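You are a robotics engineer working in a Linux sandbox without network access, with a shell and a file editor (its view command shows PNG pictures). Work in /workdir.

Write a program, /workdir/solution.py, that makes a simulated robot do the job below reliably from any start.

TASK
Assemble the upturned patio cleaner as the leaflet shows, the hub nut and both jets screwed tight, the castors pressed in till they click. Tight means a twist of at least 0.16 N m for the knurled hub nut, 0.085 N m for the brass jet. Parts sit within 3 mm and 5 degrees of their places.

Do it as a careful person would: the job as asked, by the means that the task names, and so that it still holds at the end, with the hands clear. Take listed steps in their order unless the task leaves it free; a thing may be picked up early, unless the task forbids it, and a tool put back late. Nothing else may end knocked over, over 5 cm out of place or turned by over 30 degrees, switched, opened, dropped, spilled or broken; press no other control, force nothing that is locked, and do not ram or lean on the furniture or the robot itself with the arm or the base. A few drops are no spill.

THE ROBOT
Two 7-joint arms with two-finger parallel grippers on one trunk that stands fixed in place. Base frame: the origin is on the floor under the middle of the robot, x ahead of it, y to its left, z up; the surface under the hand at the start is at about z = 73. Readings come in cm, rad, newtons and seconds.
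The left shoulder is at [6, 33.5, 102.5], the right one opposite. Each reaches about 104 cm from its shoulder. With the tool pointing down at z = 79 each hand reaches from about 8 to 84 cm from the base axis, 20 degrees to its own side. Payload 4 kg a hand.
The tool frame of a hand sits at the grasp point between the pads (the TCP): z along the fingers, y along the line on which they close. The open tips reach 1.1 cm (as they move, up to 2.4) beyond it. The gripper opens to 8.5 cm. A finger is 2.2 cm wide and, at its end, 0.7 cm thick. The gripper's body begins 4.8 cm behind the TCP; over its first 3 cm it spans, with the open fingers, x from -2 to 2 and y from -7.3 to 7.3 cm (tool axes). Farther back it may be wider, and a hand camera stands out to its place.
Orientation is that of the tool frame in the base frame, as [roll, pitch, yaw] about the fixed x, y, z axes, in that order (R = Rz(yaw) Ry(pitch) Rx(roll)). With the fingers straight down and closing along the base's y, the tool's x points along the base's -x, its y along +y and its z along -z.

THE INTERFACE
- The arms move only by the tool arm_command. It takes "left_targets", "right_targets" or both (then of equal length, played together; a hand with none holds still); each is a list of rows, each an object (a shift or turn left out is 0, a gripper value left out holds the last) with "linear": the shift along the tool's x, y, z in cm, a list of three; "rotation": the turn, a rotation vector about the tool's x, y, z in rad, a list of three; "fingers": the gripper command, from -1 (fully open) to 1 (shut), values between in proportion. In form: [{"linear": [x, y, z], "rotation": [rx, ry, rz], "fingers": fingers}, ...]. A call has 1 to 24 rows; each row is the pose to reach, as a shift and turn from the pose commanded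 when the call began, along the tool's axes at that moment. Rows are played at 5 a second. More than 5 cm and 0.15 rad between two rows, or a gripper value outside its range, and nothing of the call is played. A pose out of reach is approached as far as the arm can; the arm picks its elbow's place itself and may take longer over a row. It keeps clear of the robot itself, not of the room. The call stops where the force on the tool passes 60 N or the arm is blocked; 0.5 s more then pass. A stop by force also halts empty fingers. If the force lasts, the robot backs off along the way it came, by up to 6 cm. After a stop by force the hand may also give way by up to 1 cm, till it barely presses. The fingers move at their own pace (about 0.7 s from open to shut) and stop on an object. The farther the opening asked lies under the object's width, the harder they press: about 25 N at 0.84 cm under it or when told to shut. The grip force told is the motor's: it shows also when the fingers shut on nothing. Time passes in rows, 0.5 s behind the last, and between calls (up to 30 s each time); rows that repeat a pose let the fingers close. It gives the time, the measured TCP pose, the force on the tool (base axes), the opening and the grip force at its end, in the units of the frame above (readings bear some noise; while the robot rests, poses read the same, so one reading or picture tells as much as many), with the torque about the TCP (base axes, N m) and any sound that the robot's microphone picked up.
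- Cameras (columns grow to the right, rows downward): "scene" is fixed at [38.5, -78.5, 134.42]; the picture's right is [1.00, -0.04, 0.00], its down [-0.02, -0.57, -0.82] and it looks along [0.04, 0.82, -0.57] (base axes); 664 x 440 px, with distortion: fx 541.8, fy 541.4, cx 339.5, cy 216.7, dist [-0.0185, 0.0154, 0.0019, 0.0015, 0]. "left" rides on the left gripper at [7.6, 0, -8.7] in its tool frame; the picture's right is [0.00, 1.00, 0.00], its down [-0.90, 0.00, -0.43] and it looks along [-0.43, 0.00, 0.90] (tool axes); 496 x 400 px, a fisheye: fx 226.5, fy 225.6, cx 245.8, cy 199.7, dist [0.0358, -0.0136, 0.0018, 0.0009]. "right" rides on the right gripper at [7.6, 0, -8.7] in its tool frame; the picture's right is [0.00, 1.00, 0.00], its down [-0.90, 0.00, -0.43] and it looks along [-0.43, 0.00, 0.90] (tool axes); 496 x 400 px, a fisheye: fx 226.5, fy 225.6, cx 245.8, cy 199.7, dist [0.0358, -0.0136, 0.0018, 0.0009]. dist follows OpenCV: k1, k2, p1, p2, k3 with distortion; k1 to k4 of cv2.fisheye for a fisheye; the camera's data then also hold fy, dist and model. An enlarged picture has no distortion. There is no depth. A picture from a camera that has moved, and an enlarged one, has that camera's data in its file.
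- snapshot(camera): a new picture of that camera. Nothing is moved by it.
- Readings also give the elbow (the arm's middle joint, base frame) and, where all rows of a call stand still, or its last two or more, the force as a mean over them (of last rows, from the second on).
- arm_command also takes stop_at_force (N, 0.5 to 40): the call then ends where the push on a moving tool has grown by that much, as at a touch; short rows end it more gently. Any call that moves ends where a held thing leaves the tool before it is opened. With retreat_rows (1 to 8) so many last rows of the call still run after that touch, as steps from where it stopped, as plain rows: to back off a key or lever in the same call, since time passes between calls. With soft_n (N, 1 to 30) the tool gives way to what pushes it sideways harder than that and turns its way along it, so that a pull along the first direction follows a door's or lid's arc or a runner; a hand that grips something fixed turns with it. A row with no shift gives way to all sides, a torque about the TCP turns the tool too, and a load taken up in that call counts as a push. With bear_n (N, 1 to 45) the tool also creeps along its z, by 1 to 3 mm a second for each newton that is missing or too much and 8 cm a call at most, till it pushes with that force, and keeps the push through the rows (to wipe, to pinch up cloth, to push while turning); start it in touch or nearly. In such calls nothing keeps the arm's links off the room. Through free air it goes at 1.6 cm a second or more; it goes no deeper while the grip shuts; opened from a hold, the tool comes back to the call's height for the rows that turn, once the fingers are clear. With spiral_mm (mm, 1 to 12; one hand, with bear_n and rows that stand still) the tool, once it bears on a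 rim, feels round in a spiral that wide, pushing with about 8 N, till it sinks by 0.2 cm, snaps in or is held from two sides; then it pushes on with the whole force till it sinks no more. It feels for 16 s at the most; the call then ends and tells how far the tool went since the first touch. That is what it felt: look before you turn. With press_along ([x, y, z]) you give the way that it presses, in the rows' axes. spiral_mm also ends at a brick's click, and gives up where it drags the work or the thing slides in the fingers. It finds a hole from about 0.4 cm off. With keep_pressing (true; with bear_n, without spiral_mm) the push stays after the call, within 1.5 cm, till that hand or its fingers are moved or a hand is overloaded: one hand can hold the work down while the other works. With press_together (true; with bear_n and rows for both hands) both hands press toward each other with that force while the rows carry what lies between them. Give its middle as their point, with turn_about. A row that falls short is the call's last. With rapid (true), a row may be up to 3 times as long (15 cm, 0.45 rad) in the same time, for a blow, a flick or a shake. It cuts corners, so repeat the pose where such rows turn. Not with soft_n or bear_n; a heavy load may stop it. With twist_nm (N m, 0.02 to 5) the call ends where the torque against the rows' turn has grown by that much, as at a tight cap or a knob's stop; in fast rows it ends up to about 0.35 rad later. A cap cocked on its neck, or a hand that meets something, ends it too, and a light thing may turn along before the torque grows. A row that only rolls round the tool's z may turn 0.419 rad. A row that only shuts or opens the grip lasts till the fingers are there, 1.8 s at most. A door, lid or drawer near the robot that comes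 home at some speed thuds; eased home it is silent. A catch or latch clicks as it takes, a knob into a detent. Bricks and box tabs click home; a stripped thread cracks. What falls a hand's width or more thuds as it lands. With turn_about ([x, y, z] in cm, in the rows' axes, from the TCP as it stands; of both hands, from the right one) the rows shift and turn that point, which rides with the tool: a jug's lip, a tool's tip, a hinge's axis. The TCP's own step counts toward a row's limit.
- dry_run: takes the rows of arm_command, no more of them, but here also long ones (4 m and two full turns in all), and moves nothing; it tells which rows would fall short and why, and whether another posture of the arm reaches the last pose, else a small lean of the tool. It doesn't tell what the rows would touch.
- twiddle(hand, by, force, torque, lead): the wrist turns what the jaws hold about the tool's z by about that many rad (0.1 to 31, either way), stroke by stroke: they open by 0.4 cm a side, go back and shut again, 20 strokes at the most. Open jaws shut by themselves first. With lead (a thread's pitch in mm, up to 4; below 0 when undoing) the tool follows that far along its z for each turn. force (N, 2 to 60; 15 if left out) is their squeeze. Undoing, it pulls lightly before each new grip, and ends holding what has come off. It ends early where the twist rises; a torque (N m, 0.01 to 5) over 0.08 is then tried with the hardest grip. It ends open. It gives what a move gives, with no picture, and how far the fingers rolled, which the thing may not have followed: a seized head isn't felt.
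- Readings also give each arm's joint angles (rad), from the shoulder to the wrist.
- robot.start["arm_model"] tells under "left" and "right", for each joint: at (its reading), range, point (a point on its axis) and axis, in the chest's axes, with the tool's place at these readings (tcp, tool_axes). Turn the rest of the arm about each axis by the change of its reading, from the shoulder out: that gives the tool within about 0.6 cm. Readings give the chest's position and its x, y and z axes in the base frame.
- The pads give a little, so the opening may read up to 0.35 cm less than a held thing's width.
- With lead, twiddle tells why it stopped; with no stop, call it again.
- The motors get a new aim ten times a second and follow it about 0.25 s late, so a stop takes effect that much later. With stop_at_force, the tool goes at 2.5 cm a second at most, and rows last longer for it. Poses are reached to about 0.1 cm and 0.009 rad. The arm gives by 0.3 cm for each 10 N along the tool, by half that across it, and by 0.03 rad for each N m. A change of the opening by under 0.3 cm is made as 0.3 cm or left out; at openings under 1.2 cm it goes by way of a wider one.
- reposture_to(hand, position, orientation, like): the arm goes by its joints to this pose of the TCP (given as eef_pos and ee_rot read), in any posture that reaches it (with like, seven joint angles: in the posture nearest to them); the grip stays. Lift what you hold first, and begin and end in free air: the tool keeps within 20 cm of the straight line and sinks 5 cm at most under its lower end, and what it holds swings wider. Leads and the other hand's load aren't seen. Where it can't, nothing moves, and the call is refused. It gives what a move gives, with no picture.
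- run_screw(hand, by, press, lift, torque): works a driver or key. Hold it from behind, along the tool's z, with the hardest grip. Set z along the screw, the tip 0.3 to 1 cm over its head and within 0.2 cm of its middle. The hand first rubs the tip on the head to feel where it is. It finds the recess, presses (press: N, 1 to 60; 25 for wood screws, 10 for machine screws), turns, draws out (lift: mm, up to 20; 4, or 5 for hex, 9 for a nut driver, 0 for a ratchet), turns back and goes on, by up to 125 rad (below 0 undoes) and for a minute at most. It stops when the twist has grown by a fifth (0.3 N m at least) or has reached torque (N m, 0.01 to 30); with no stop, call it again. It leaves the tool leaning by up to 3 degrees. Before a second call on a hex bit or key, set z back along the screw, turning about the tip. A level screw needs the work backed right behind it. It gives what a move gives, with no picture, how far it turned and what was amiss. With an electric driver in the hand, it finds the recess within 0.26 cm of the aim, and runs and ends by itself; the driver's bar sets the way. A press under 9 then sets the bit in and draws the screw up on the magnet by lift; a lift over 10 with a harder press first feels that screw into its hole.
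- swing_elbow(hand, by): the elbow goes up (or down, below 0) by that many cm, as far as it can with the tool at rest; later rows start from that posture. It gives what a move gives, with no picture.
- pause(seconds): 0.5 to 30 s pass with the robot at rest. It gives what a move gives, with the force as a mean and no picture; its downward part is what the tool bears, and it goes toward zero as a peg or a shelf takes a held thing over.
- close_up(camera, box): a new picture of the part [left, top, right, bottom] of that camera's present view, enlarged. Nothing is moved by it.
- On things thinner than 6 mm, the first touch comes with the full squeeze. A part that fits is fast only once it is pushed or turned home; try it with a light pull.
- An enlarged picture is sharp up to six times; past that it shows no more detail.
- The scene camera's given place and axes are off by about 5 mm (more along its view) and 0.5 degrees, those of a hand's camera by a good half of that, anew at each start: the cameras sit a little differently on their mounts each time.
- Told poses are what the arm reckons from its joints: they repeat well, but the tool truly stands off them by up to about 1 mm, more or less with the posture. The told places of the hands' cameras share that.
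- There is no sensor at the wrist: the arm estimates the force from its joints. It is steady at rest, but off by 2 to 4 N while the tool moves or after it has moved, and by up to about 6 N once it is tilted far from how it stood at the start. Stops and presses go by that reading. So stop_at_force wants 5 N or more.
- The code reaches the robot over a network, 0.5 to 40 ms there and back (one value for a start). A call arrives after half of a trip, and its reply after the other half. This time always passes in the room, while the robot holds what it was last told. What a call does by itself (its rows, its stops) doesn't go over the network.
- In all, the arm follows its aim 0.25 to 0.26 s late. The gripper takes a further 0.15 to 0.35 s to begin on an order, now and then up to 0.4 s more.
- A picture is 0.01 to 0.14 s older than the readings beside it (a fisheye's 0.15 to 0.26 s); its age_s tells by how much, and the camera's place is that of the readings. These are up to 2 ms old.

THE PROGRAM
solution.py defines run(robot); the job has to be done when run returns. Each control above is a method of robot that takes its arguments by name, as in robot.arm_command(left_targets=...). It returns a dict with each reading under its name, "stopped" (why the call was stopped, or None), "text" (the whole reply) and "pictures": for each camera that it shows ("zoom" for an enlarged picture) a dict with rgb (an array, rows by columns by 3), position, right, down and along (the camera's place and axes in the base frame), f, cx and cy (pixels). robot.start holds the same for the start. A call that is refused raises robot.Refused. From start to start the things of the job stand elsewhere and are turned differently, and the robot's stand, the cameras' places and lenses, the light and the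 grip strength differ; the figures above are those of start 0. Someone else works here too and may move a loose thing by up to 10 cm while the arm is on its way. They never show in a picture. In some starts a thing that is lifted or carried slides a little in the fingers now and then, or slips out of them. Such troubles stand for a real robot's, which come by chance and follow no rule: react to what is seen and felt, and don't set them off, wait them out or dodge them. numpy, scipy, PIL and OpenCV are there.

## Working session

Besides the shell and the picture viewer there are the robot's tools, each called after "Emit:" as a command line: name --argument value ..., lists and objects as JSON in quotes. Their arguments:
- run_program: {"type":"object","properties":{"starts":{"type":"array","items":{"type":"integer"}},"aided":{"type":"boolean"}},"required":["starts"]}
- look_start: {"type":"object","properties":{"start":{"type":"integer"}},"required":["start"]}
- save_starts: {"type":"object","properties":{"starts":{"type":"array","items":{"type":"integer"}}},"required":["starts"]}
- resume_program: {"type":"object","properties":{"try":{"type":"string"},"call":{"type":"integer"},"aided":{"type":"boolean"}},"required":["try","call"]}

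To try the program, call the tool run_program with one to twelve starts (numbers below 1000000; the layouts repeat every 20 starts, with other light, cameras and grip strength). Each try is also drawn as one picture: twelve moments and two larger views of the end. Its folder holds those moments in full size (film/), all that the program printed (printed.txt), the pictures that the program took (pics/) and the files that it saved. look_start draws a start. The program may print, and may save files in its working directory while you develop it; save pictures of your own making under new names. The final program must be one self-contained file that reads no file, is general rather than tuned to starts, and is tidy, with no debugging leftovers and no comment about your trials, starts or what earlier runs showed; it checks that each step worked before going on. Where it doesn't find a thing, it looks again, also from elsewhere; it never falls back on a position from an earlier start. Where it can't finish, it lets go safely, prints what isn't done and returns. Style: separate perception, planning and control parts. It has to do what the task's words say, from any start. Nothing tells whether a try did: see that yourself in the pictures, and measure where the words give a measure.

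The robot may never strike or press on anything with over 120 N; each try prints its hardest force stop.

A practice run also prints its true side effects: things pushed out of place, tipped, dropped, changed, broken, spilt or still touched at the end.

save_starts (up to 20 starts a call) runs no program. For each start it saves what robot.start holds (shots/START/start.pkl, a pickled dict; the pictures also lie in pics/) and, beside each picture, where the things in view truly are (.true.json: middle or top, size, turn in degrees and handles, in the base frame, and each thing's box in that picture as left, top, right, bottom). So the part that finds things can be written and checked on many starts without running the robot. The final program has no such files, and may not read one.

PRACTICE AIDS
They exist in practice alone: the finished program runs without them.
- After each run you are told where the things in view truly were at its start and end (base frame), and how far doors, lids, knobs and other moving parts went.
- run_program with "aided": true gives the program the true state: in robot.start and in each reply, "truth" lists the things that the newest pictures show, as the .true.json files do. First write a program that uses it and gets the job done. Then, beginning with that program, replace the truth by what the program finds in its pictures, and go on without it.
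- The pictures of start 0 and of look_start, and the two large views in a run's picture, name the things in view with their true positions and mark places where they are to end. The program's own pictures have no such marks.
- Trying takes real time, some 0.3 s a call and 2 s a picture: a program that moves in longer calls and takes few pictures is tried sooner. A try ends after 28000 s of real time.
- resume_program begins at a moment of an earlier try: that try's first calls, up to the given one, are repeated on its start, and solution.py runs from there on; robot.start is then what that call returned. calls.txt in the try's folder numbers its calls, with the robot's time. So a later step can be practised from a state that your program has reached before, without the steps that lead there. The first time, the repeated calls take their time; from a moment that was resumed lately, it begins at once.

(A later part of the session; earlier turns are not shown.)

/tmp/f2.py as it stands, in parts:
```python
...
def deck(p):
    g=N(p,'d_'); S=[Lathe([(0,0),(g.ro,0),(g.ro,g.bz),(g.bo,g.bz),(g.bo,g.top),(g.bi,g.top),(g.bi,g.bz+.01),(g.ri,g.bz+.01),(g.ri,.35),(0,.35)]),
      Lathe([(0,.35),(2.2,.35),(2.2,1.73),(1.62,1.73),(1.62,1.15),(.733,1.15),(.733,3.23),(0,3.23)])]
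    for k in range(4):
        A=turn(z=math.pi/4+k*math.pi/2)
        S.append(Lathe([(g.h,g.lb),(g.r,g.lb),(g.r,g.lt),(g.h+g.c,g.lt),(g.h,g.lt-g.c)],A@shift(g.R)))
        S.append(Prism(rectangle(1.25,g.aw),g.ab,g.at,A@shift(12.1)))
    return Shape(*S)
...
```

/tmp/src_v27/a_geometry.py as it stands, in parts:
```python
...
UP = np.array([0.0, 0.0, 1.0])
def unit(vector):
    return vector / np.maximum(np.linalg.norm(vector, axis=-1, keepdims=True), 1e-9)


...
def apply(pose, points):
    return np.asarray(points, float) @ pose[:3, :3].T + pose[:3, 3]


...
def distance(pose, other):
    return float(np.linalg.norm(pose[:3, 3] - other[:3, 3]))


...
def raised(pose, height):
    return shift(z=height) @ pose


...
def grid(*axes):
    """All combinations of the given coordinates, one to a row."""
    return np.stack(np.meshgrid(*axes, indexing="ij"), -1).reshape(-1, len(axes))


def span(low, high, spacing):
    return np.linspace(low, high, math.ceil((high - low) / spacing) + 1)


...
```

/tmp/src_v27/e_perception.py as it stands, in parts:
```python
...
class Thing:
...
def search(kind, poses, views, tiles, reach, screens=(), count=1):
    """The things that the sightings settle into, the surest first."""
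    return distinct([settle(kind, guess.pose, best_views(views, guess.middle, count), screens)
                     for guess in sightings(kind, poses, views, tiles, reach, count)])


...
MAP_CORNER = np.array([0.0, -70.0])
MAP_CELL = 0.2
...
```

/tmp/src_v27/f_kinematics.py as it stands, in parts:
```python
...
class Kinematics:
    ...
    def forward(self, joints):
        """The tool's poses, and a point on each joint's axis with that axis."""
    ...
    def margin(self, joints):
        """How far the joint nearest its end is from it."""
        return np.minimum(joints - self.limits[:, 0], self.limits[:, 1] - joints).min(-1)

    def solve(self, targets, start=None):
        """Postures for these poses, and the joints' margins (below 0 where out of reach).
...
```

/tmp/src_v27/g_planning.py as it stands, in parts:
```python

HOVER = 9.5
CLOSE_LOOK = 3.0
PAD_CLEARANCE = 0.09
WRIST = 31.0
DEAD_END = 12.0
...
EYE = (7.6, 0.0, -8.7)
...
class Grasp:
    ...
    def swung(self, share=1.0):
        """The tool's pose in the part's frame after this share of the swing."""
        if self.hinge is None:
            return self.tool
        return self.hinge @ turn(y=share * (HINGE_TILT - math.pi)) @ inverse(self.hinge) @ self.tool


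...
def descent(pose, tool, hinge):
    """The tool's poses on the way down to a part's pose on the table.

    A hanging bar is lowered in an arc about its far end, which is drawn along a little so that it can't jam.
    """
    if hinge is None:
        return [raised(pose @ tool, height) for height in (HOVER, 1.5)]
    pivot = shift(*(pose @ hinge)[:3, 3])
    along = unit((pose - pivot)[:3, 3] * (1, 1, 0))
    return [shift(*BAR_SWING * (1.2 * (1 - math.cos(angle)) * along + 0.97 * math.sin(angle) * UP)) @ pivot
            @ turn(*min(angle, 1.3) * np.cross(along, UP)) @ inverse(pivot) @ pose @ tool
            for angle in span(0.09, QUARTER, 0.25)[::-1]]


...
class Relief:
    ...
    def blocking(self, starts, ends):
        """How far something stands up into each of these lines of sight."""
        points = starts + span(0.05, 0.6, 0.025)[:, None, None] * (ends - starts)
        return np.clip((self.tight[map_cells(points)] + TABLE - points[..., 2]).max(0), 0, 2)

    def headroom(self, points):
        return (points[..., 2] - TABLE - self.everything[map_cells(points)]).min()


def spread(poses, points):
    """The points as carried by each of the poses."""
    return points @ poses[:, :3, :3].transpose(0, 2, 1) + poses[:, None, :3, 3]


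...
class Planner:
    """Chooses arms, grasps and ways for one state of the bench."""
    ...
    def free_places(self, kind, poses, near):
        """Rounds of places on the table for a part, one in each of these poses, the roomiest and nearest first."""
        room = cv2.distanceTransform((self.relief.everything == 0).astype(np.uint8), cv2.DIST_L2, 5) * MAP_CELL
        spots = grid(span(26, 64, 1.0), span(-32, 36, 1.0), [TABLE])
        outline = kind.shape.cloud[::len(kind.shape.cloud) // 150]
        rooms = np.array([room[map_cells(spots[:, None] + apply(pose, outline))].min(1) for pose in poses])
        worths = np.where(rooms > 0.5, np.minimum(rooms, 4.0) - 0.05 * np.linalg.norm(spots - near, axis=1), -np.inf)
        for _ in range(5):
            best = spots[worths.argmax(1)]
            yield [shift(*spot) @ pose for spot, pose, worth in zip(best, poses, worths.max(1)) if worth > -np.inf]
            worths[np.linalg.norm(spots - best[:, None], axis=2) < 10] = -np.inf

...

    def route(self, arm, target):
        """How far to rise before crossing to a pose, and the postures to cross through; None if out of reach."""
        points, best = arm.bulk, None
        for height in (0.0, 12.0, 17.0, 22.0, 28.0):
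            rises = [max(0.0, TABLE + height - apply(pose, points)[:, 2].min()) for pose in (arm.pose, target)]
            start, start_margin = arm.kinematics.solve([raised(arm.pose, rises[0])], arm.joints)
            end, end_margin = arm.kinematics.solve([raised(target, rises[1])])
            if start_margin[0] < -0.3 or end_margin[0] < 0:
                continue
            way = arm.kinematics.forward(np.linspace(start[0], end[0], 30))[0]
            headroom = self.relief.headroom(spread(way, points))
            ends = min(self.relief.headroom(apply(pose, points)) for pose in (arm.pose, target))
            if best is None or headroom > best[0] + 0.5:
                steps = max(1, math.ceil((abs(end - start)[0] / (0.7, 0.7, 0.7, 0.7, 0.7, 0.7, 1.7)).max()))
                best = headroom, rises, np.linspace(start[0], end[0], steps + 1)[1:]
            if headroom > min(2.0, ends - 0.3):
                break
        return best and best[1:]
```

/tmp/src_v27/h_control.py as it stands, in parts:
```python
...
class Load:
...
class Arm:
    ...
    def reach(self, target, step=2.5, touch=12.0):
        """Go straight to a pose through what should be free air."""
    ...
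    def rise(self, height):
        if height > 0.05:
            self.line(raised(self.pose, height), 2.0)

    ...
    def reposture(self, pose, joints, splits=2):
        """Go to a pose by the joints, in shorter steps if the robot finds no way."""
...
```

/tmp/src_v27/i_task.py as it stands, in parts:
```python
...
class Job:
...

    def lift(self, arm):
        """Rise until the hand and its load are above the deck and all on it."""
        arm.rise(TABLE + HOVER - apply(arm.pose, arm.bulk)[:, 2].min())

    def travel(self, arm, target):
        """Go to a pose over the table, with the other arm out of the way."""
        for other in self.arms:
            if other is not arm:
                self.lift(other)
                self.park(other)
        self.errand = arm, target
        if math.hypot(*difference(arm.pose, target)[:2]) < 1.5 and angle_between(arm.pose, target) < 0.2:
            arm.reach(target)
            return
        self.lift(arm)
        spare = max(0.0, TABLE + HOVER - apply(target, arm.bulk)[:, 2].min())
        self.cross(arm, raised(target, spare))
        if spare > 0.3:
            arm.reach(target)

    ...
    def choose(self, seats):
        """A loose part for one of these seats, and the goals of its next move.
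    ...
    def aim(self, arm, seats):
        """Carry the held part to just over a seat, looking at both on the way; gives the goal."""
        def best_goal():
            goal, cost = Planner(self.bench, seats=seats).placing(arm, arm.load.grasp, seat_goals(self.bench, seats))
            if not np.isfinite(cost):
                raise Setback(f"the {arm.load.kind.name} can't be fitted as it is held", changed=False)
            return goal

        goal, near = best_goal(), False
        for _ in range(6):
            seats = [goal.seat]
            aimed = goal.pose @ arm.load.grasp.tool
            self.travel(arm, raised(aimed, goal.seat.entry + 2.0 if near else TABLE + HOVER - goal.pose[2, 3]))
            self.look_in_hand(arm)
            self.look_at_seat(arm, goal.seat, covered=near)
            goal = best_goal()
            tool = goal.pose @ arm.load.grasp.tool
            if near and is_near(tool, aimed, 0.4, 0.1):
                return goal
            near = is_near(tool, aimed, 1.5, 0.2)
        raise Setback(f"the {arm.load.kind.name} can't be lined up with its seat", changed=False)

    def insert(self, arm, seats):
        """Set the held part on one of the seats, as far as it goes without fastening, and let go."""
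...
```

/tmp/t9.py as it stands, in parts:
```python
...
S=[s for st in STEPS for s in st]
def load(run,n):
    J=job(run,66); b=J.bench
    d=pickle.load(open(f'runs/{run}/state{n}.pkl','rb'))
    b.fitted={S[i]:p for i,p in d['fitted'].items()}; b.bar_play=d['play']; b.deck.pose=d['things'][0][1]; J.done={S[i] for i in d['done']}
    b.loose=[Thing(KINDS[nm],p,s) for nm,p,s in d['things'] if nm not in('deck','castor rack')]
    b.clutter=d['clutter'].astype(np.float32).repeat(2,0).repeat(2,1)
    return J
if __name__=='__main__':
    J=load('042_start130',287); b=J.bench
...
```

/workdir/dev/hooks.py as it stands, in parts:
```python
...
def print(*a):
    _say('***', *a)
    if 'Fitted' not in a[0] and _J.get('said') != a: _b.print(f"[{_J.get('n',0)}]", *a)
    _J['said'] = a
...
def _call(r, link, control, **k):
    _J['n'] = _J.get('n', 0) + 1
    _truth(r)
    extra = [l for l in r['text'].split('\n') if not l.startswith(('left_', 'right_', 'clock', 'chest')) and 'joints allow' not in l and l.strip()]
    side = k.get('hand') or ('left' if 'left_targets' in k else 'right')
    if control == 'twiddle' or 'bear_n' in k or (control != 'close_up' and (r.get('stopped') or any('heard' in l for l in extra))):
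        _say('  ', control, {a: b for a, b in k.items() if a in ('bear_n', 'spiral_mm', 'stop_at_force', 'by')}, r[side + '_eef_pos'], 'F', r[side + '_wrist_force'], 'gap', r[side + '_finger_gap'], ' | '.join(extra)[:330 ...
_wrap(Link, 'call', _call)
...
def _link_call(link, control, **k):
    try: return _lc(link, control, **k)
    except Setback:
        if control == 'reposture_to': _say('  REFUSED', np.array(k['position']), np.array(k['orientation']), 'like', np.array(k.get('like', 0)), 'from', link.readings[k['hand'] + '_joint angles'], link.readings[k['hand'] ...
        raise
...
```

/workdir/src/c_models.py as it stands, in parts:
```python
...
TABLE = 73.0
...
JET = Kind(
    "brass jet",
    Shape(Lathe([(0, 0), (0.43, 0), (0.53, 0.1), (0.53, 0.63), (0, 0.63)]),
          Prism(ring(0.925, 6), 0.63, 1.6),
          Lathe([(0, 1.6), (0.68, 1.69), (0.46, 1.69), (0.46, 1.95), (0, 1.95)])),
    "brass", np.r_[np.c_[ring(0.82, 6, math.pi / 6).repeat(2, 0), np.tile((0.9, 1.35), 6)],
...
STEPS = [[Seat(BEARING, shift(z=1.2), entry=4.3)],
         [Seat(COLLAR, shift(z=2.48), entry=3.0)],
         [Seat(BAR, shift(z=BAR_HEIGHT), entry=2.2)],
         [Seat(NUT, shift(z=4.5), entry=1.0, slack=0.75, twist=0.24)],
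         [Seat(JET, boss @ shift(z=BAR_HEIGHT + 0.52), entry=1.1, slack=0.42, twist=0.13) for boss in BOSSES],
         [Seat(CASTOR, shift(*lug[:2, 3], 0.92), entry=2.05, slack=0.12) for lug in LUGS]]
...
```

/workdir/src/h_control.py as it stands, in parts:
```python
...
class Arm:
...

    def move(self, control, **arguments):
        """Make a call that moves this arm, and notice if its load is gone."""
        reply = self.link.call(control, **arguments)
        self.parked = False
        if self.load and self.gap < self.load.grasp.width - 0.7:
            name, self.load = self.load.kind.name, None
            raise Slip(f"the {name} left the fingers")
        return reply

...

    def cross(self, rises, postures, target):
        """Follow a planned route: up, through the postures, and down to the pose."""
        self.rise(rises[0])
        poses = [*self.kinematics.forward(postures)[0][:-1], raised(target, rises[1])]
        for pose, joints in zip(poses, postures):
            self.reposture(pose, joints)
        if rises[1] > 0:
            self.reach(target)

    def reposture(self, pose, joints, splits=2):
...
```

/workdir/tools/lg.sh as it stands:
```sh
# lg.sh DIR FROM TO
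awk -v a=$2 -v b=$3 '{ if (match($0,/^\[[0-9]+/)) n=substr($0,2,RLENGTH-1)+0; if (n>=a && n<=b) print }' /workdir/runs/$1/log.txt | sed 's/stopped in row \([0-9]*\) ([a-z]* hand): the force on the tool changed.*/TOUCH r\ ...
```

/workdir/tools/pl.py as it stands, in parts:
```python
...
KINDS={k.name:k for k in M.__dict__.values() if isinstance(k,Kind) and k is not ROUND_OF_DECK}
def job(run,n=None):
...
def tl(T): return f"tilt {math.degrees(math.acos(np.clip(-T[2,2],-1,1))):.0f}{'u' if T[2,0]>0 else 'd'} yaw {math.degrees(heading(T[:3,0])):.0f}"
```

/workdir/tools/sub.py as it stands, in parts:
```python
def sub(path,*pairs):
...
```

```bash
cd /workdir && cat > /tmp/held.py <<'E'
import re,glob,collections,numpy as np
D=collections.defaultdict(list); S=collections.defaultdict(list)
for f in sorted(glob.glob('runs/0[34]*_start*/log.txt')):
    if int(f[5:8])<37: continue
    kind=None; k=0
    for l in open(f):
        if 'CHOOSE' in l: kind=l.split('CHOOSE ')[1].split(' [')[0]; k=0
        m=re.search(r' held s([\d.]+) \[([^\]]+)\]',l)
        if m and kind:
            d=np.array(m[2].split(),float); k+=1; held=True
            D[kind].append((np.linalg.norm(d[:3]),np.linalg.norm(d[3:]),float(m[1]),f[5:17],l.split()[0]))
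            last=k
        m=re.search(r' seat s([\d.-]+)',l)
        if m and kind and k and held: S[kind,min(k,2)].append(float(m[1])); held=False
for k,v in D.items():
    a=np.array([x[:3] for x in v]); print(k,len(v),'shift pct',np.percentile(a[:,0],[50,90,99,100]).round(2),'rot',np.percentile(a[:,1],[50,90,99,100]).round(2),'score',np.percentile(a[:,2],[0,2,10,50]).round(2))
    print('   ',[(round(x[0],1),round(x[1],2),x[3][9:],x[4]) for x in sorted(v,reverse=True)[:4]])
for k,v in sorted(S.items()): print(k,len(v),np.percentile(v,[0,2,10,50]).round(2))
E
python3 /tmp/held.py
```

```text
ball bearing 82 shift pct [0.07 0.17 0.34 0.4 ] rot [0.   0.02 0.03 0.04] score [0.88 0.89 0.92 0.94]
    [(np.float64(0.4), np.float64(0.01), '135', '[81'), (np.float64(0.3), np.float64(0.0), '150', '[239'), (np.float64(0.2), np.float64(0.01), '119', '[82'), (np.float64(0.2), np.float64(0.04), '124', '[87')]
blue collar 84 shift pct [0.07 0.19 0.39 0.41] rot [0.01 0.02 0.03 0.04] score [0.75 0.77 0.79 0.86]
    [(np.float64(0.4), np.float64(0.01), '133', '[113'), (np.float64(0.4), np.float64(0.0), '133', '[118'), (np.float64(0.3), np.float64(0.04), '144', '[203'), (np.float64(0.3), np.float64(0.03), '106', '[197')]
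spray bar 85 shift pct [0.13 0.29 0.55 0.87] rot [0.01 0.02 0.05 0.06] score [0.55 0.56 0.57 0.65]
    [(np.float64(0.9), np.float64(0.06), '109', '[151'), (np.float64(0.5), np.float64(0.05), '129', '[224'), (np.float64(0.3), np.float64(0.02), '100', '[146'), (np.float64(0.3), np.float64(0.04), '134', '[145')]
hub nut 82 shift pct [0.06 0.12 0.25 0.36] rot [0.   0.01 0.02 0.02] score [0.67 0.68 0.76 0.81]
    [(np.float64(0.4), np.float64(0.01), '150', '[398'), (np.float64(0.2), np.float64(0.0), '126', '[177'), (np.float64(0.2), np.float64(0.01), '100', '[179'), (np.float64(0.1), np.float64(0.01), '106', '[260')]
brass jet 241 shift pct [0.06 0.19 0.47 0.83] rot [0.01 0.08 0.55 0.6 ] score [0.31 0.63 0.73 0.84]
    [(np.float64(0.8), np.float64(0.57), '150', '[553'), (np.float64(0.7), np.float64(0.6), '122', '[319'), (np.float64(0.5), np.float64(0.2), '122', '[325'), (np.float64(0.5), np.float64(0.07), '134', '[269')]
castor 373 shift pct [0.07 0.15 0.22 0.25] rot [0.01 0.02 0.13 0.15] score [0.51 0.65 0.7  0.78]
    [(np.float64(0.2), np.float64(0.13), '134', '[934'), (np.float64(0.2), np.float64(0.13), '104', '[671'), (np.float64(0.2), np.float64(0.09), '104', '[666'), (np.float64(0.2), np.float64(0.13), '106', '[914')]
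('ball bearing', 1) 41 [0.78 0.79 0.81 0.87]
('ball bearing', 2) 41 [0.78 0.79 0.81 0.86]
('blue collar', 1) 42 [0.79 0.8  0.81 0.85]
('blue collar', 2) 42 [0.78 0.79 0.81 0.84]
('brass jet', 1) 96 [0.38 0.43 0.56 0.8 ]
('brass jet', 2) 144 [0.   0.32 0.44 0.74]
('castor', 1) 216 [-0.01  0.15  0.32  0.67]
('castor', 2) 157 [0.   0.44 0.59 0.69]
('hub nut', 1) 41 [0.69 0.71 0.71 0.76]
('hub nut', 2) 41 [0.67 0.68 0.69 0.74]
('spray bar', 1) 42 [0.51 0.52 0.74 0.79]
('spray bar', 2) 43 [0.55 0.61 0.7  0.77]
```

```bash
cd /workdir && cp -r src /tmp/src_v27b && python3 - <<'E'
import sys; sys.path.insert(0,'tools')
from sub import sub
s=open('src/g_planning.py').read()
i=s.index('    def route(self, arm, target):')
s=s[:i]+'''    def route(self, arm, target):
        """The poses and postures to cross through, from over the tool to over a target; None if it is out of reach.

        The way rises only where there is something to clear, and a load goes straight if the arm can follow that.
        """
        kinematics, points = arm.kinematics, arm.bulk
        (end,), (margin,) = kinematics.solve([target])
        if margin < 0:
            return None
        steps = max(1, math.ceil((abs(end - arm.joints) / STRIDES).max() * (2 if arm.load else 1)))
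        postures = np.linspace(arm.joints, end, steps + 1)
        poses = np.array([arm.pose, *kinematics.forward(postures)[0][1:-1], target])
        straight, lows = poses.copy(), spread(poses, points)[..., 2].min(1)
        straight[:, :2, 3] = np.linspace(arm.pose[:2, 3], target[:2, 3], steps + 1)
        straight[:, 2, 3] += np.linspace(lows[0], lows[-1], steps + 1) - lows
        if arm.load and (straight[1:-1, 0, 3] - WRIST * straight[1:-1, 0, 2] > 18).all() and (
                kinematics.solve(straight, postures)[1][1:-1] > 0.1).all():
            poses = straight
        wanted = min(1.3 if arm.load else 2.0, self.relief.headroom(spread(poses[[0, -1]], points)) - 0.3)
        route = poses, postures
        for _ in range(6):
            postures, margins = kinematics.solve(poses, postures)
            if margins[0] < -0.3 or margins[1:].min() < 0:
                break
            route = poses, postures
            lacks = [wanted - self.relief.headroom(spread(kinematics.forward(np.linspace(*ends, 10))[0], points))
                     for ends in itertools.pairwise(postures)]
            if max(lacks) <= 0:
                break
            lacks = np.maximum([*lacks, 0], [0, *lacks])
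            poses = np.array([raised(pose, min(lack + 0.3, 4.0) * (lack > 0)) for pose, lack in zip(poses, lacks)])
        return route
'''
open('src/g_planning.py','w').write(s)
sub('g','HOVER = 9.5\n','HOVER = 9.5\nCARRY = 7.3\nSTRIDES = (0.7, 0.7, 0.7, 0.7, 0.7, 0.7, 1.7)\n',
 'return [raised(pose @ tool, height) for height in (HOVER, 1.5)]','return [raised(pose @ tool, height) for height in (CARRY, 1.5)]',
 '''        """Rounds of places on the table for a part, one in each of these poses, the roomiest and nearest first."""
        room = cv2.distanceTransform((self.relief.everything == 0).astype(np.uint8), cv2.DIST_L2, 5) * MAP_CELL
        spots = grid(span(26, 64, 1.0), span(-32, 36, 1.0), [TABLE])
''','''        """Rounds of places on the table for a part, one in each of these poses.

        Roomy and near ones, well back from the table's edge, come first.
        """
        room = cv2.distanceTransform((self.relief.everything == 0).astype(np.uint8), cv2.DIST_L2, 5) * MAP_CELL
        edge = MAP_CORNER[0] + MAP_CELL * room.any(1).argmax()
        spots = grid(span(26, 64, 1.0), span(-32, 36, 1.0), [TABLE])
        drawbacks = 0.05 * np.linalg.norm(spots - near, axis=1) + 0.25 * np.maximum(edge + 15 - spots[:, 0], 0)
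''',
 'np.minimum(rooms, 4.0) - 0.05 * np.linalg.norm(spots - near, axis=1), -np.inf)','np.minimum(rooms, 4.0) - drawbacks, -np.inf)')
sub('h','''    def cross(self, rises, postures, target):
        """Follow a planned route: up, through the postures, and down to the pose."""
        self.rise(rises[0])
        poses = [*self.kinematics.forward(postures)[0][:-1], raised(target, rises[1])]
        for pose, joints in zip(poses, postures):
            self.reposture(pose, joints)
        if rises[1] > 0:
            self.reach(target)
''','''    def cross(self, poses, postures, target):
        """Follow a planned route: up to its first pose, through the others by the joints, and down to the target."""
        self.rise(poses[0, 2, 3] - self.pose[2, 3])
        for pose, joints in zip(poses[1:], postures[1:]):
            self.reposture(pose, joints)
        if distance(poses[-1], target) > 0.05:
            self.reach(target)
''','''    def move(self, control, **arguments):''','''    def shortfall(self, pose):
        """How far the tool has to rise from a pose for the hand and its load to be above the deck and all on it."""
        return max(0.0, TABLE + (CARRY if self.load else HOVER) - apply(pose, self.bulk)[:, 2].min())

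    def move(self, control, **arguments):''',
'''    def cross(self, poses''','''    def lift(self):
        self.rise(self.shortfall(self.pose))

    def cross(self, poses''')
sub('i','''    def lift(self, arm):
        """Rise until the hand and its load are above the deck and all on it."""
        arm.rise(TABLE + HOVER - apply(arm.pose, arm.bulk)[:, 2].min())

''','',
'''        spare = max(0.0, TABLE + HOVER - apply(target, arm.bulk)[:, 2].min())
''','''        spare = arm.shortfall(target)
''',
'''            self.travel(arm, raised(aimed, goal.seat.entry + 2.0 if near else TABLE + HOVER - goal.pose[2, 3]))
''','''            high = max(goal.seat.entry + 3.0, TABLE + CARRY - goal.pose[2, 3])
            self.travel(arm, raised(aimed, goal.seat.entry + 2.0 if near else high))
''')
s=open('src/i_task.py').read()
import re
s=re.sub(r'self\.lift\((\w+)\)',r'\1.lift()',s)
open('src/i_task.py','w').write(s)
E
grep -n "lift" src/*.py dev/*.py tools/*.py | head -30; sh tools/build.sh; cat tools/pl.py
```

```text
src/g_planning.py:263:        """Whether something hangs over a part, so that it can't be lifted."""
src/h_control.py:166:    def lift(self):
src/i_task.py:46:                other.lift()
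src/i_task.py:52:        arm.lift()
src/i_task.py:279:        arm.lift()
src/i_task.py:300:        arm.lift()
src/i_task.py:478:            arm.lift()
src/i_task.py:525:            arm.lift()
dev/drop.py:11:    mode = rng.choice(['lift', 'way', 'way', 'seat'])
dev/drop.py:12:    if mode == 'lift': p = o
dev/drop.py:17:        if mode != 'lift': job.travel(arm, T @ turn(y=rng.uniform(-.2, .2), z=rng.uniform(-.3, .3)))
2749 solution.py
import sys,glob,pickle,types,time,math,numpy as np
sys.path.insert(0,'/workdir/tools')
np.set_printoptions(suppress=True,precision=2,linewidth=200)
M=types.ModuleType('sol'); sys.modules['sol']=M
for f in sorted(glob.glob('/workdir/src/*.py')): exec(compile(open(f).read(),f,'exec'),M.__dict__)
globals().update({k:v for k,v in M.__dict__.items() if not k.startswith('__')})
KINDS={k.name:k for k in M.__dict__.values() if isinstance(k,Kind) and k is not ROUND_OF_DECK}
def job(run,n=None):
    s=int(run.split('start')[1])%20
    fs=sorted(glob.glob(f'/workdir/runs/{run}/bench*.pkl'),key=lambda f:int(f.split('bench')[1][:-4]))
    f=fs[0] if n is None else min(fs,key=lambda f:abs(int(f.split('bench')[1][:-4])-n))
    d=pickle.load(open(f,'rb'))
    J=Job(types.SimpleNamespace(start=pickle.load(open(f'/workdir/shots/{s}/start.pkl','rb'))))
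    b=J.bench; b.clutter=d['clutter'].astype(np.float32); b.first_clutter=pickle.load(open(fs[0],'rb'))['clutter']
    for name,pose,score in d['things']:
        t=Thing(KINDS[name],pose,score)
        if name=='deck': b.deck=t
        elif name=='castor rack': b.rack=[t]
        elif score==1:
            seat=min((s for st in STEPS for s in st if s.kind is t.kind),key=lambda s:distance(b.home(s),pose))
            b.fitted[seat]=inverse(b.home(seat))@pose; J.done.add(seat)
        else: b.loose.append(t)
    import cv2,os
    for a in J.arms:
        a.mount=d['mounts'][a.side]
        fs=sorted(glob.glob(f'/workdir/runs/{run}/pics/000_{a.side}.png'))
        if fs: a.gains=white_balance(cv2.imread(fs[0])[:,:,::-1])
        else: print('no start picture')
    return J
def tl(T): return f"tilt {math.degrees(math.acos(np.clip(-T[2,2],-1,1))):.0f}{'u' if T[2,0]>0 else 'd'} yaw {math.degrees(heading(T[:3,0])):.0f}"
```

```bash
cd /workdir && cat > /tmp/t11.py <<'E'
exec(open('/tmp/t9.py').read().split("if __name__")[0])
import re
def setarm(J,arm,pose,joints,gap):
    r=J.link.readings
    r[arm.side+'_eef_pos']=pose[:3,3].tolist(); r[arm.side+'_ee_rot']=Rotation.from_matrix(pose[:3,:3]).as_euler('xyz').tolist(); r[arm.side+'_joint angles']=list(joints); r[arm.side+'_finger_gap']=gap
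def ld(run,n):
    J=job(run,66); b=J.bench
    d=pickle.load(open(f'runs/{run}/state{n}.pkl','rb'))
    b.fitted={S[i]:p for i,p in d['fitted'].items()}; b.bar_play=d['play']; b.deck.pose=d['things'][0][1]; J.done={S[i] for i in d['done']}
    b.loose=[Thing(KINDS[nm],p,s) for nm,p,s in d['things'] if nm not in('deck','castor rack')]
    b.clutter=d['clutter'].astype(np.float32).repeat(2,0).repeat(2,1)
    return J
for run in sys.argv[1:]:
  for n in sorted(int(re.findall(r'\d+',f.split('/')[-1])[0]) for f in glob.glob(f'runs/{run}/state*.pkl')):
    J=ld(run,n); b=J.bench
    step=next((st for st in STEPS if not J.done.issuperset(st)),None)
    if not step or any(s in b.fitted and s not in J.done for s in step): continue
    seats=[s for s in step if s not in J.done]
    try: m,goals=J.choose(seats)
    except Setback as e: print(run,n,e); continue
    if isinstance(m,Slide): continue
    arm=m.arm; T=m.part.pose@m.grasp.tool; K=arm.kinematics
    j=K.solve([raised(T,HOVER)])[0]; b.loose.remove(m.part); arm.load=Load(m.part.kind,m.grasp,m.part.pose)
    setarm(J,arm,T,j[0],m.grasp.width); T=raised(T,arm.shortfall(T)); j=K.solve([T],j)[0]; setarm(J,arm,T,j[0],m.grasp.width)
    g=m.goal
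    tgt=raised(g.pose@m.grasp.tool,max(g.seat.entry+3,TABLE+CARRY-g.pose[2,3])) if g.seat else descent(g.pose,m.grasp.swung(),m.grasp.hinge)[0]
    tgt=raised(tgt,arm.shortfall(tgt)); P=Planner(b); t=time.time()
    poses,post=P.route(arm,tgt); t=time.time()-t
    way=np.concatenate([K.forward(np.linspace(a,c,12))[0] for a,c in itertools.pairwise(post)])
    L=spread(way,arm.load.bulk); B=spread(way,arm.bulk)
    dev=np.abs(np.cross(np.r_[unit((tgt-T)[:2,3]),0],np.c_[(way-T)[:,:2,3],np.zeros(len(way))])[:,2]).max()
    print(run[9:],n,m.part.kind.name[-6:],arm.side[0],f'c{m.cost:.1f}',tl(T),'>',tl(tgt),'seat' if g.seat else f'STOP {g.pose[:2,3].round()}','steps',len(poses)-1,f'load z {L[...,2].min(1).min()-73:.1f}-{L[...,2].min(1).max()-73:.1f} low {B[...,2].min()-73:.1f} head {P.relief.headroom(B):.1f} dev {dev:.1f} marg {K.margin(post).min():.2f} {t:.1f}s',flush=True)
E
(OMP_NUM_THREADS=1 python3 /tmp/t11.py 046_start132 046_start133 046_start134 > /tmp/a.txt 2>&1 &  OMP_NUM_THREADS=1 python3 /tmp/t11.py 046_start150 046_start135 046_start136 > /tmp/b.txt 2>&1; wait); cat /tmp/a.txt /tmp/b.txt | cut -c1-170
```

```text
132 65 earing r c1.6 tilt 0u yaw 172 > tilt 1u yaw -167 seat steps 2 load z 7.3-8.4 low 7.3 head 2.2 dev 0.3 marg 0.71 0.0s
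132 95 collar l c1.2 tilt 0u yaw -165 > tilt 0u yaw 163 seat steps 2 load z 7.3-8.5 low 7.3 head 2.2 dev 0.5 marg 0.57 0.0s
132 130 ay bar l c1.5 tilt 0u yaw -13 > tilt 0d yaw 178 seat steps 4 load z 7.3-8.5 low 7.3 head 1.9 dev 0.1 marg 0.70 0.0s
132 162 ub nut l c1.1 tilt 0u yaw -180 > tilt 0u yaw 163 seat steps 2 load z 7.3-8.5 low 7.3 head 1.8 dev 0.2 marg 0.56 0.0s
132 238 ub nut l c1.1 tilt 0d yaw 178 > tilt 0u yaw 163 seat steps 2 load z 7.3-8.4 low 7.3 head 2.0 dev 0.2 marg 0.57 0.0s
132 307 ss jet r c4.1 tilt 17u yaw 1 > tilt 17u yaw 120 STOP [ 65. -22.] steps 4 load z 7.2-7.3 low 7.2 head 6.8 dev 0.0 marg 0.80 0.0s
132 325 ss jet r c2.0 tilt 55u yaw 60 > tilt 35d yaw -166 seat steps 5 load z 7.1-7.9 low 7.1 head 1.5 dev 0.4 marg 0.60 0.0s
132 400 ss jet r c3.6 tilt 35d yaw 43 > tilt 55u yaw 132 seat steps 3 load z 7.2-8.2 low 7.0 head 1.8 dev 0.5 marg 0.64 0.0s
046_start132 474 no brass jet is to be seen
046_start132 539 no brass jet is to be seen
046_start132 605 no brass jet is to be seen
046_start132 670 no brass jet is to be seen
046_start132 736 no brass jet is to be seen
046_start132 802 no brass jet is to be seen
046_start132 867 no brass jet is to be seen
046_start132 932 no brass jet is to be seen
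046_start132 998 no brass jet is to be seen
046_start132 1063 no brass jet is to be seen
133 65 earing l c1.5 tilt 0u yaw -164 > tilt 1u yaw 180 seat steps 2 load z 7.3-8.5 low 7.3 head 1.9 dev 0.3 marg 0.63 0.0s
133 97 collar r c1.4 tilt 0u yaw -150 > tilt 0u yaw -165 seat steps 2 load z 7.3-8.5 low 7.3 head 1.9 dev 0.3 marg 0.64 0.0s
133 135 collar r c1.4 tilt 0d yaw -150 > tilt 0u yaw -165 seat steps 2 load z 7.3-8.5 low 7.3 head 1.9 dev 0.3 marg 0.64 0.0s
133 165 ay bar l c1.5 tilt 0d yaw -169 > tilt 0d yaw -89 seat steps 3 load z 7.3-8.5 low 7.3 head 2.1 dev 0.3 marg 0.49 0.0s
133 198 ub nut r c1.3 tilt 0u yaw -150 > tilt 0u yaw -164 seat steps 1 load z 7.3-8.5 low 7.3 head 2.0 dev 0.8 marg 0.62 0.0s
133 264 ss jet r c2.4 tilt 35d yaw -117 > tilt 55u yaw 107 seat steps 5 load z 7.3-8.2 low 7.3 head 1.6 dev 0.1 marg 0.42 0.0s
133 335 ss jet l c2.9 tilt 35d yaw -177 > tilt 55u yaw -125 seat steps 5 load z 7.2-7.9 low 7.2 head 1.7 dev 0.4 marg 0.59 0.0s
046_start133 416 no brass jet is to be seen
046_start133 481 no brass jet is to be seen
046_start133 546 no brass jet is to be seen
046_start133 612 no brass jet is to be seen
046_start133 679 no brass jet is to be seen
046_start133 745 no brass jet is to be seen
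046_start133 811 no brass jet is to be seen
046_start133 876 no brass jet is to be seen
046_start133 941 no brass jet is to be seen
046_start133 1007 no brass jet is to be seen
134 65 earing l c1.6 tilt 0u yaw -168 > tilt 0u yaw -180 seat steps 2 load z 7.3-8.4 low 7.3 head 2.1 dev 0.3 marg 0.54 0.0s
134 98 collar l c1.3 tilt 0u yaw -132 > tilt 0u yaw 180 seat steps 2 load z 7.3-8.5 low 7.3 head 1.9 dev 0.2 marg 0.74 0.0s
134 129 ay bar l c1.8 tilt 0u yaw 171 > tilt 0d yaw -90 seat steps 3 load z 7.3-8.4 low 7.3 head 2.2 dev 0.2 marg 0.42 0.0s
134 161 ub nut r c1.3 tilt 0d yaw -135 > tilt 0d yaw -165 seat steps 1 load z 7.3-8.5 low 7.3 head 2.1 dev 1.0 marg 0.52 0.0s
134 231 ss jet l c2.9 tilt 35u yaw -61 > tilt 55d yaw 90 seat steps 4 load z 7.2-8.9 low 7.2 head 1.6 dev 0.6 marg 0.63 0.0s
134 329 ss jet r c1.3 tilt 14u yaw 90 > tilt 13u yaw 119 seat steps 1 load z 7.3-7.9 low 7.3 head 2.8 dev 0.0 marg 0.87 0.0s
046_start134 383 no brass jet is to be seen
134 510 ss jet r c1.9 tilt 55u yaw 151 > tilt 35d yaw -79 seat steps 6 load z 7.3-7.9 low 7.2 head 1.6 dev 0.0 marg 0.54 0.0s
134 597 castor r c2.7 tilt 45u yaw -7 > tilt 51d yaw -61 seat steps 5 load z 6.6-7.3 low 6.6 head 3.7 dev 0.1 marg 0.52 0.0s
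134 668 castor r c3.0 tilt 6u yaw -28 > tilt 5d yaw 60 STOP [ 56. -21.] steps 3 load z 7.3-7.3 low 7.3 head 4.6 dev 0.3 marg 0.67 0.0s
134 686 castor r c2.3 tilt 45d yaw -35 > tilt 47u yaw 104 seat steps 4 load z 7.2-7.5 low 7.2 head 4.3 dev 0.2 marg 0.45 0.0s
134 782 castor l c3.5 tilt 6d yaw 157 > tilt 5u yaw 150 STOP [ 46. -18.] steps 1 load z 7.3-7.3 low 7.3 head 7.3 dev 0.4 marg 0.60 0.0s
134 804 castor r c2.0 tilt 55u yaw 113 > tilt 37d yaw 164 seat steps 5 load z 7.0-7.8 low 7.0 head 1.6 dev 0.6 marg 0.57 0.0s
134 888 castor l c3.9 tilt 0u yaw -162 > tilt 2d yaw -105 STOP [64. 24.] steps 1 load z 7.3-7.3 low 7.3 head 7.3 dev 0.9 marg 0.84 0.0s
134 910 castor l c2.8 tilt 55u yaw -37 > tilt 37d yaw 74 seat steps 6 load z 6.9-7.3 low 6.9 head 4.3 dev 0.3 marg 0.20 0.0s
150 65 earing l c1.6 tilt 0u yaw -168 > tilt 0u yaw 180 seat steps 2 load z 7.3-8.5 low 7.3 head 2.1 dev 0.3 marg 0.52 0.0s
150 137 earing l c1.6 tilt 0u yaw -167 > tilt 0d yaw 180 seat steps 2 load z 7.3-8.5 low 7.3 head 2.0 dev 0.3 marg 0.56 0.0s
150 213 earing l c1.6 tilt 1u yaw -164 > tilt 1u yaw 180 seat steps 2 load z 7.3-8.5 low 7.3 head 2.1 dev 0.3 marg 0.57 0.0s
150 312 earing l c3.5 tilt 8u yaw -47 > tilt 23u yaw 180 seat steps 3 load z 7.3-8.4 low 7.3 head 1.9 dev 0.0 marg 0.51 0.0s
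150 318 collar r c1.4 tilt 0d yaw -135 > tilt 0d yaw -165 seat steps 2 load z 7.3-8.5 low 7.3 head 2.0 dev 0.3 marg 0.52 0.0s
150 348 ay bar l c1.9 tilt 14d yaw -24 > tilt 14d yaw -90 seat steps 2 load z 7.3-8.5 low 7.3 head 2.0 dev 0.6 marg 0.61 0.0s
150 382 ub nut r c1.1 tilt 0d yaw -150 > tilt 0u yaw -166 seat steps 2 load z 7.3-8.6 low 7.3 head 1.9 dev 0.3 marg 0.67 0.0s
150 449 ss jet r c2.3 tilt 35d yaw 155 > tilt 55u yaw 120 seat steps 5 load z 7.1-7.9 low 7.1 head 1.5 dev 0.2 marg 0.67 0.0s
150 510 ss jet r c6.3 tilt 0d yaw -90 > tilt 0u yaw 165 STOP [ 44. -15.] steps 6 load z 7.3-7.3 low 7.3 head 1.6 dev 0.0 marg 0.53 0.0s
150 528 ss jet r c2.0 tilt 35d yaw 120 > tilt 55u yaw 117 seat steps 5 load z 7.1-8.0 low 7.1 head 1.4 dev 0.6 marg 0.64 0.0s
150 595 ss jet l c2.8 tilt 45u yaw -78 > tilt 46d yaw -123 seat steps 5 load z 7.1-8.3 low 7.1 head 1.5 dev 0.3 marg 0.60 0.0s
150 671 ss jet l c2.2 tilt 45u yaw -90 > tilt 45d yaw -122 seat steps 4 load z 7.2-8.3 low 7.2 head 1.6 dev 0.5 marg 0.73 0.0s
150 743 castor r c2.2 tilt 35d yaw 149 > tilt 58u yaw 104 seat steps 6 load z 6.9-7.6 low 6.9 head 4.1 dev 0.9 marg 0.52 0.0s
150 812 castor l c4.2 tilt 17d yaw -53 > tilt 18d yaw -45 STOP [46. 27.] steps 2 load z 7.3-7.3 low 7.3 head 4.4 dev 0.4 marg 0.49 0.0s
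150 890 castor l c4.2 tilt 0u yaw -92 > tilt 1u yaw -150 STOP [44. 33.] steps 2 load z 7.3-7.3 low 7.3 head 5.4 dev 0.1 marg 0.41 0.0s
150 978 castor l c3.2 tilt 5d yaw -4 > tilt 5u yaw -120 STOP [65. 29.] steps 3 load z 7.3-7.3 low 7.3 head 2.7 dev 0.0 marg 0.83 0.0s
150 1009 castor r c2.4 tilt 35u yaw 57 > tilt 57d yaw -76 seat steps 3 load z 6.6-7.3 low 6.6 head 1.7 dev 0.4 marg 0.95 0.0s
046_start150 1079 no castor is to be seen
150 1141 castor r c6.5 tilt 34u yaw 80 > tilt 22u yaw 87 STOP [47. 31.] steps 3 load z 7.0-7.3 low 7.0 head 7.0 dev 0.2 marg 0.66 0.0s
150 1171 castor r c5.3 tilt 34u yaw 80 > tilt 21d yaw 116 STOP [46. 32.] steps 2 load z 6.8-7.3 low 6.8 head 6.8 dev 0.4 marg 0.99 0.0s
150 1188 castor r c2.2 tilt 55u yaw 21 > tilt 37d yaw 165 seat steps 4 load z 5.6-7.3 low 5.6 head 4.0 dev 0.3 marg 0.79 0.0s
150 1194 castor r c2.2 tilt 55u yaw 21 > tilt 37d yaw 165 seat steps 4 load z 5.6-7.3 low 5.6 head 4.0 dev 0.3 marg 0.79 0.0s
150 1271 castor r c4.2 tilt 0d yaw 171 > tilt 2u yaw -75 STOP [40. 25.] steps 5 load z 7.3-7.3 low 7.3 head 2.0 dev 0.1 marg 0.54 0.0s
150 1302 castor l c1.8 tilt 55u yaw -143 > tilt 37d yaw -180 seat steps 4 load z 6.9-7.4 low 6.9 head 1.4 dev 1.6 marg 0.43 0.0s
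046_start150 1371 no castor is to be seen
046_start150 1433 no castor is to be seen
046_start150 1500 no castor is to be seen
046_start150 1565 no castor is to be seen
046_start150 1631 no castor is to be seen
046_start150 1695 no castor is to be seen
046_start150 1762 no castor is to be seen
046_start150 1827 no castor is to be seen
046_start150 1894 no castor is to be seen
046_start150 1960 no castor is to be seen
135 65 earing l c1.6 tilt 0d yaw -160 > tilt 0d yaw 162 seat steps 1 load z 7.3-8.5 low 7.3 head 1.9 dev 0.8 marg 0.57 0.0s
135 96 collar l c1.5 tilt 0u yaw -178 > tilt 0u yaw 162 seat steps 2 load z 7.3-8.6 low 7.3 head 2.2 dev 0.7 marg 0.47 0.0s
135 130 ay bar r c1.6 tilt 0d yaw 80 > tilt 0d yaw 87 seat steps 2 load z 7.3-8.5 low 7.3 head 2.0 dev 0.4 marg 0.99 0.0s
135 161 ub nut l c1.0 tilt 0d yaw -180 > tilt 1u yaw 162 seat steps 1 load z 7.3-8.6 low 7.3 head 2.1 dev 1.1 marg 0.51 0.0s
135 228 ss jet r c2.1 tilt 35d yaw -93 > tilt 55u yaw 117 seat steps 5 load z 7.3-8.3 low 7.3 head 1.9 dev 0.1 marg 0.98 0.0s
135 309 ss jet l c3.2 tilt 0d yaw -26 > tilt 0u yaw -90 STOP [61. 13.] steps 2 load z 7.3-7.3 low 7.3 head 5.0 dev 0.3 marg 0.73 0.0s
135 335 ss jet l c2.1 tilt 55u yaw -60 > tilt 35d yaw 72 seat steps 4 load z 7.1-8.1 low 7.0 head 1.5 dev 0.1 marg 0.59 0.0s
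135 393 ss jet l c3.7 tilt 17d yaw -33 > tilt 17d yaw 30 STOP [51. 14.] steps 2 load z 7.3-7.3 low 7.3 head 1.6 dev 0.2 marg 0.78 0.0s
135 411 ss jet l c2.0 tilt 35d yaw 30 > tilt 55u yaw -125 seat steps 4 load z 7.3-8.1 low 7.3 head 1.8 dev 0.0 marg 0.67 0.0s
135 509 castor l c2.3 tilt 55u yaw -17 > tilt 36d yaw 72 seat steps 5 load z 7.2-7.8 low 7.2 head 1.6 dev 0.8 marg 0.63 0.0s
135 578 castor r c2.4 tilt 55u yaw 84 > tilt 37d yaw -63 seat steps 5 load z 7.2-7.8 low 7.1 head 1.8 dev 0.2 marg 0.30 0.0s
135 643 castor r c3.0 tilt 55u yaw -49 > tilt 38d yaw 162 seat steps 4 load z 7.2-7.5 low 7.2 head 4.3 dev 0.1 marg 0.37 0.0s
135 726 castor l c2.9 tilt 6u yaw -174 > tilt 5d yaw -150 STOP [40. 14.] steps 2 load z 8.3-8.3 low 8.3 head 1.6 dev 0.4 marg 0.51 0.0s
135 744 castor l c2.1 tilt 55u yaw -157 > tilt 37d yaw -153 seat steps 5 load z 7.0-7.3 low 7.0 head 1.4 dev 0.4 marg 0.47 0.0s
136 65 earing l c1.6 tilt 0d yaw -148 > tilt 0d yaw -180 seat steps 1 load z 7.3-8.5 low 7.3 head 1.8 dev 0.6 marg 0.74 0.0s
136 157 earing l c2.8 tilt 3u yaw -63 > tilt 34u yaw -120 seat steps 2 load z 7.1-8.5 low 7.1 head 1.7 dev 0.4 marg 0.94 0.0s
136 163 collar l c1.2 tilt 1u yaw 150 > tilt 0u yaw -180 seat steps 2 load z 7.3-8.5 low 7.3 head 2.0 dev 0.3 marg 0.63 0.0s
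136 196 ay bar r c1.7 tilt 1u yaw 102 > tilt 0u yaw 90 seat steps 2 load z 7.3-8.5 low 7.3 head 2.0 dev 0.4 marg 0.89 0.0s
136 227 ub nut l c1.0 tilt 0d yaw -165 > tilt 0u yaw -180 seat steps 2 load z 7.3-8.6 low 7.3 head 2.1 dev 0.3 marg 0.59 0.0s
136 295 ss jet l c2.1 tilt 35d yaw 135 > tilt 55u yaw -106 seat steps 5 load z 7.1-7.9 low 7.1 head 1.4 dev 0.4 marg 0.61 0.0s
136 371 ss jet r c3.1 tilt 0d yaw -3 > tilt 0u yaw 150 STOP [ 65. -22.] steps 4 load z 7.3-7.3 low 7.3 head 4.4 dev 0.1 marg 0.66 0.0s
136 393 ss jet r c2.0 tilt 35d yaw 150 > tilt 55u yaw 117 seat steps 6 load z 7.3-8.0 low 7.3 head 1.4 dev 0.4 marg 0.73 0.0s
136 466 castor r c2.3 tilt 35d yaw -124 > tilt 58u yaw 105 seat steps 5 load z 7.2-7.5 low 7.2 head 3.2 dev 0.1 marg 0.62 0.0s
136 532 castor r c2.8 tilt 55u yaw 55 > tilt 36d yaw -179 seat steps 7 load z 7.0-7.7 low 7.0 head 1.6 dev 0.4 marg 0.29 0.0s
136 616 castor l c3.8 tilt 17u yaw -18 > tilt 16u yaw -105 STOP [63. 19.] steps 3 load z 7.2-7.3 low 7.2 head 7.2 dev 0.1 marg 0.94 0.0s
136 637 castor l c3.8 tilt 0d yaw -18 > tilt 2d yaw -105 STOP [63. 19.] steps 2 load z 7.3-7.3 low 7.3 head 6.4 dev 0.1 marg 0.76 0.0s
136 654 castor l c2.1 tilt 45u yaw -65 > tilt 47d yaw 91 seat steps 4 load z 7.1-7.4 low 7.1 head 4.2 dev 0.0 marg 0.69 0.0s
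136 730 castor l c3.8 tilt 0d yaw -48 > tilt 7d yaw -30 STOP [66. 19.] steps 1 load z 7.3-7.3 low 7.3 head 7.3 dev 0.0 marg 0.80 0.0s
136 764 castor l c2.5 tilt 45d yaw 145 > tilt 47u yaw -89 seat steps 6 load z 7.1-7.5 low 7.1 head 4.2 dev 0.1 marg 0.39 0.0s
136 833 castor r c4.7 tilt 17u yaw 172 > tilt 2u yaw 76 STOP [ 67. -23.] steps 3 load z 7.3-7.4 low 7.3 head 1.9 dev 0.3 marg 0.29 0.0s
136 855 castor l c2.2 tilt 55u yaw -37 > tilt 37d yaw -149 seat steps 5 load z 6.2-7.3 low 6.2 head 4.1 dev 0.2 marg 0.82 0.0s
```

```bash
cd /workdir && cat > /tmp/t12.py <<'E'
exec(open('/tmp/t11.py').read().split("for run in sys.argv")[0])
for run in sys.argv[1:]:
  out=[]
  for n in sorted(int(re.findall(r'\d+',f.split('/')[-1])[0]) for f in glob.glob(f'runs/{run}/state*.pkl')):
    J=ld(run,n); b=J.bench
    step=next((st for st in STEPS if not J.done.issuperset(st)),None)
    if not step or step[0].kind is not JET or any(s in b.fitted and s not in J.done for s in step): continue
    seats=[s for s in step if s not in J.done]
    try: m,goals=J.choose(seats)
    except Setback as e: break
    if not m.goal.seat: out.append(f'{n}:STOP{m.cost:.1f}'); continue
    T=m.goal.pose@m.grasp.tool; P=Planner(b,m.part,seats)
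    eye=apply(T,EYE)+CLOSE_LOOK*UP; rim=m.goal.pose[:3,3]+0.7*UP
    out.append(f'{n}:c{m.cost:.1f} {tl(T)[5:8]} el{math.degrees(math.asin(unit(eye-rim)[2])):.0f} bl{P.relief_round_seats.blocking(rim[None],eye[None])[0]:.2f}')
  print(run[9:],' | '.join(out),flush=True)
E
(OMP_NUM_THREADS=1 python3 /tmp/t12.py 046_start13[2-6] > /tmp/a.txt 2>&1 &  OMP_NUM_THREADS=1 python3 /tmp/t12.py 046_start13[7-9] 046_start144 046_start150 > /tmp/b.txt 2>&1; wait); cat /tmp/a.txt /tmp/b.txt | cut -c1-220; sh tools/lg.sh 046_start134 231 330 170 | grep -E "CHOOSE|seat|Setb|swung"
```

```text
Traceback (most recent call last):
  File "/tmp/t12.py", line 5, in <module>
    J=ld(run,n); b=J.bench
  File "<string>", line 7, in ld
  File "/workdir/tools/pl.py", line 9, in job
    s=int(run.split('start')[1])%20
      ~~~^^^^^^^^^^^^^^^^^^^^^^^
ValueError: invalid literal for int() with base 10: '13[2-6]'
Traceback (most recent call last):
  File "/tmp/t12.py", line 5, in <module>
    J=ld(run,n); b=J.bench
  File "<string>", line 7, in ld
  File "/workdir/tools/pl.py", line 9, in job
    s=int(run.split('start')[1])%20
      ~~~^^^^^^^^^^^^^^^^^^^^^^^
ValueError: invalid literal for int() with base 10: '13[7-9]'
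[231] seat s0.73 [-0.02 -0.03 -0.04 0. 0. -0.01] deckz 73.00 | deck s0.62 [-0.01 0. -0.02 0. ] play 0.7
[235] seat s0.85 [ 0.03 -0.01 0.05 -0. -0. -0. ] deckz 73.09 | deck s0.64 [-0.03 -0.02 0.04 0. ] play 0.7
[239] seat s0.87 [-0. -0.06 0.04 0. -0. -0. ] deckz 73.11 | deck s0.64 [ 0.05 0.06 -0.02 0. ] play 0.7
[239] CHOOSE brass jet [ 51.9 -14.1 73.8] right cost 2.65 w1.85 grasp 1.32 spare 1.4 pick tilt 35u camyaw -61 place tilt 55d camyaw -90 [48.16 0.67 76.91] seat
[261] seat s0.50 [-0.1 0.09 -0.06 0.01 0. -0.01] deckz 73.04 | deck s0.57 [ 0.01 0.08 -0.07 0. ] play 1.1
[266] seat s0.38 [ 0.04 -0.56 0.05 0. -0. 0.01] deckz 73.10 | deck s0.53 [ 0.09 -0.11 0.07 -0. ] play 0.2
[271] seat s0.55 [-0.01 -0.48 -0.03 0.01 0.01 -0. ] deckz 73.08 | deck s0.60 [-0.06 0.58 -0.06 0. ] play 2.1
[275] swung True | deck s0.50 [-0.39 0.84 0.05 0.03] play -5.7
[281] seat s0.51 [-0.07 0.1 -0.07 0.01 0. -0.01] deckz 73.03 | deck s0.59 [ 0.03 0.48 0.01 -0. ] play 0.7
[286] seat s0.41 [ 0.02 -0.53 0. 0.01 -0. 0. ] deckz 73.07 | deck s0.54 [ 0.07 -0.1 0.08 -0. ] play 0.7
[291] seat s0.40 [-0.05 -0.21 -0.02 0.01 -0. -0.01] deckz 73.06 | deck s0.54 [-0.04 0.49 0.01 0. ] play 1.1
[296] seat s0.54 [ 0.01 -0.4 -0.03 0.01 0. -0. ] deckz 73.05 | deck s0.60 [ 0.06 0.22 0. -0. ] play 1.1
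[301] seat s0.40 [-0.02 -0.48 0.03 0. -0. -0. ] deckz 73.09 | deck s0.53 [ 0.01 0.37 0.05 -0. ] play 0.2
[305] swung True | deck s0.51 [-0.41 0.9 -0.01 0.03] play -5.7
[311] seat s0.51 [-0.08 0.08 -0.05 0.01 -0. -0.01] deckz 73.06 | deck s0.56 [ 0.01 0.54 -0.04 0. ] play 0.7
[316] seat s0.39 [-0.02 -0.46 -0. 0.01 0. -0. ] deckz 73.09 | deck s0.53 [ 0.07 -0.09 0.07 0. ] play 1.1
[321] seat s0.43 [-0.05 -0.43 0.01 0. -0. -0.01] deckz 73.07 | deck s0.54 [ 0.01 0.46 -0.02 0. ] play -0.2
[328] seat s0.42 [ 0.01 0. -0.04 0.01 -0. -0. ] deckz 73.05 | deck s0.57 [ 0.05 0.43 -0.01 0. ] play -0.7
[328] *** Setback: the brass jet doesn't sit right
[329] CHOOSE brass jet [47.58 -0.25 78.39] right cost 1.41 w1.60 grasp 1.00 spare 1.4 pick tilt 14d camyaw -90 place tilt 13d camyaw -61 [48. 0.74 76.79] seat
```

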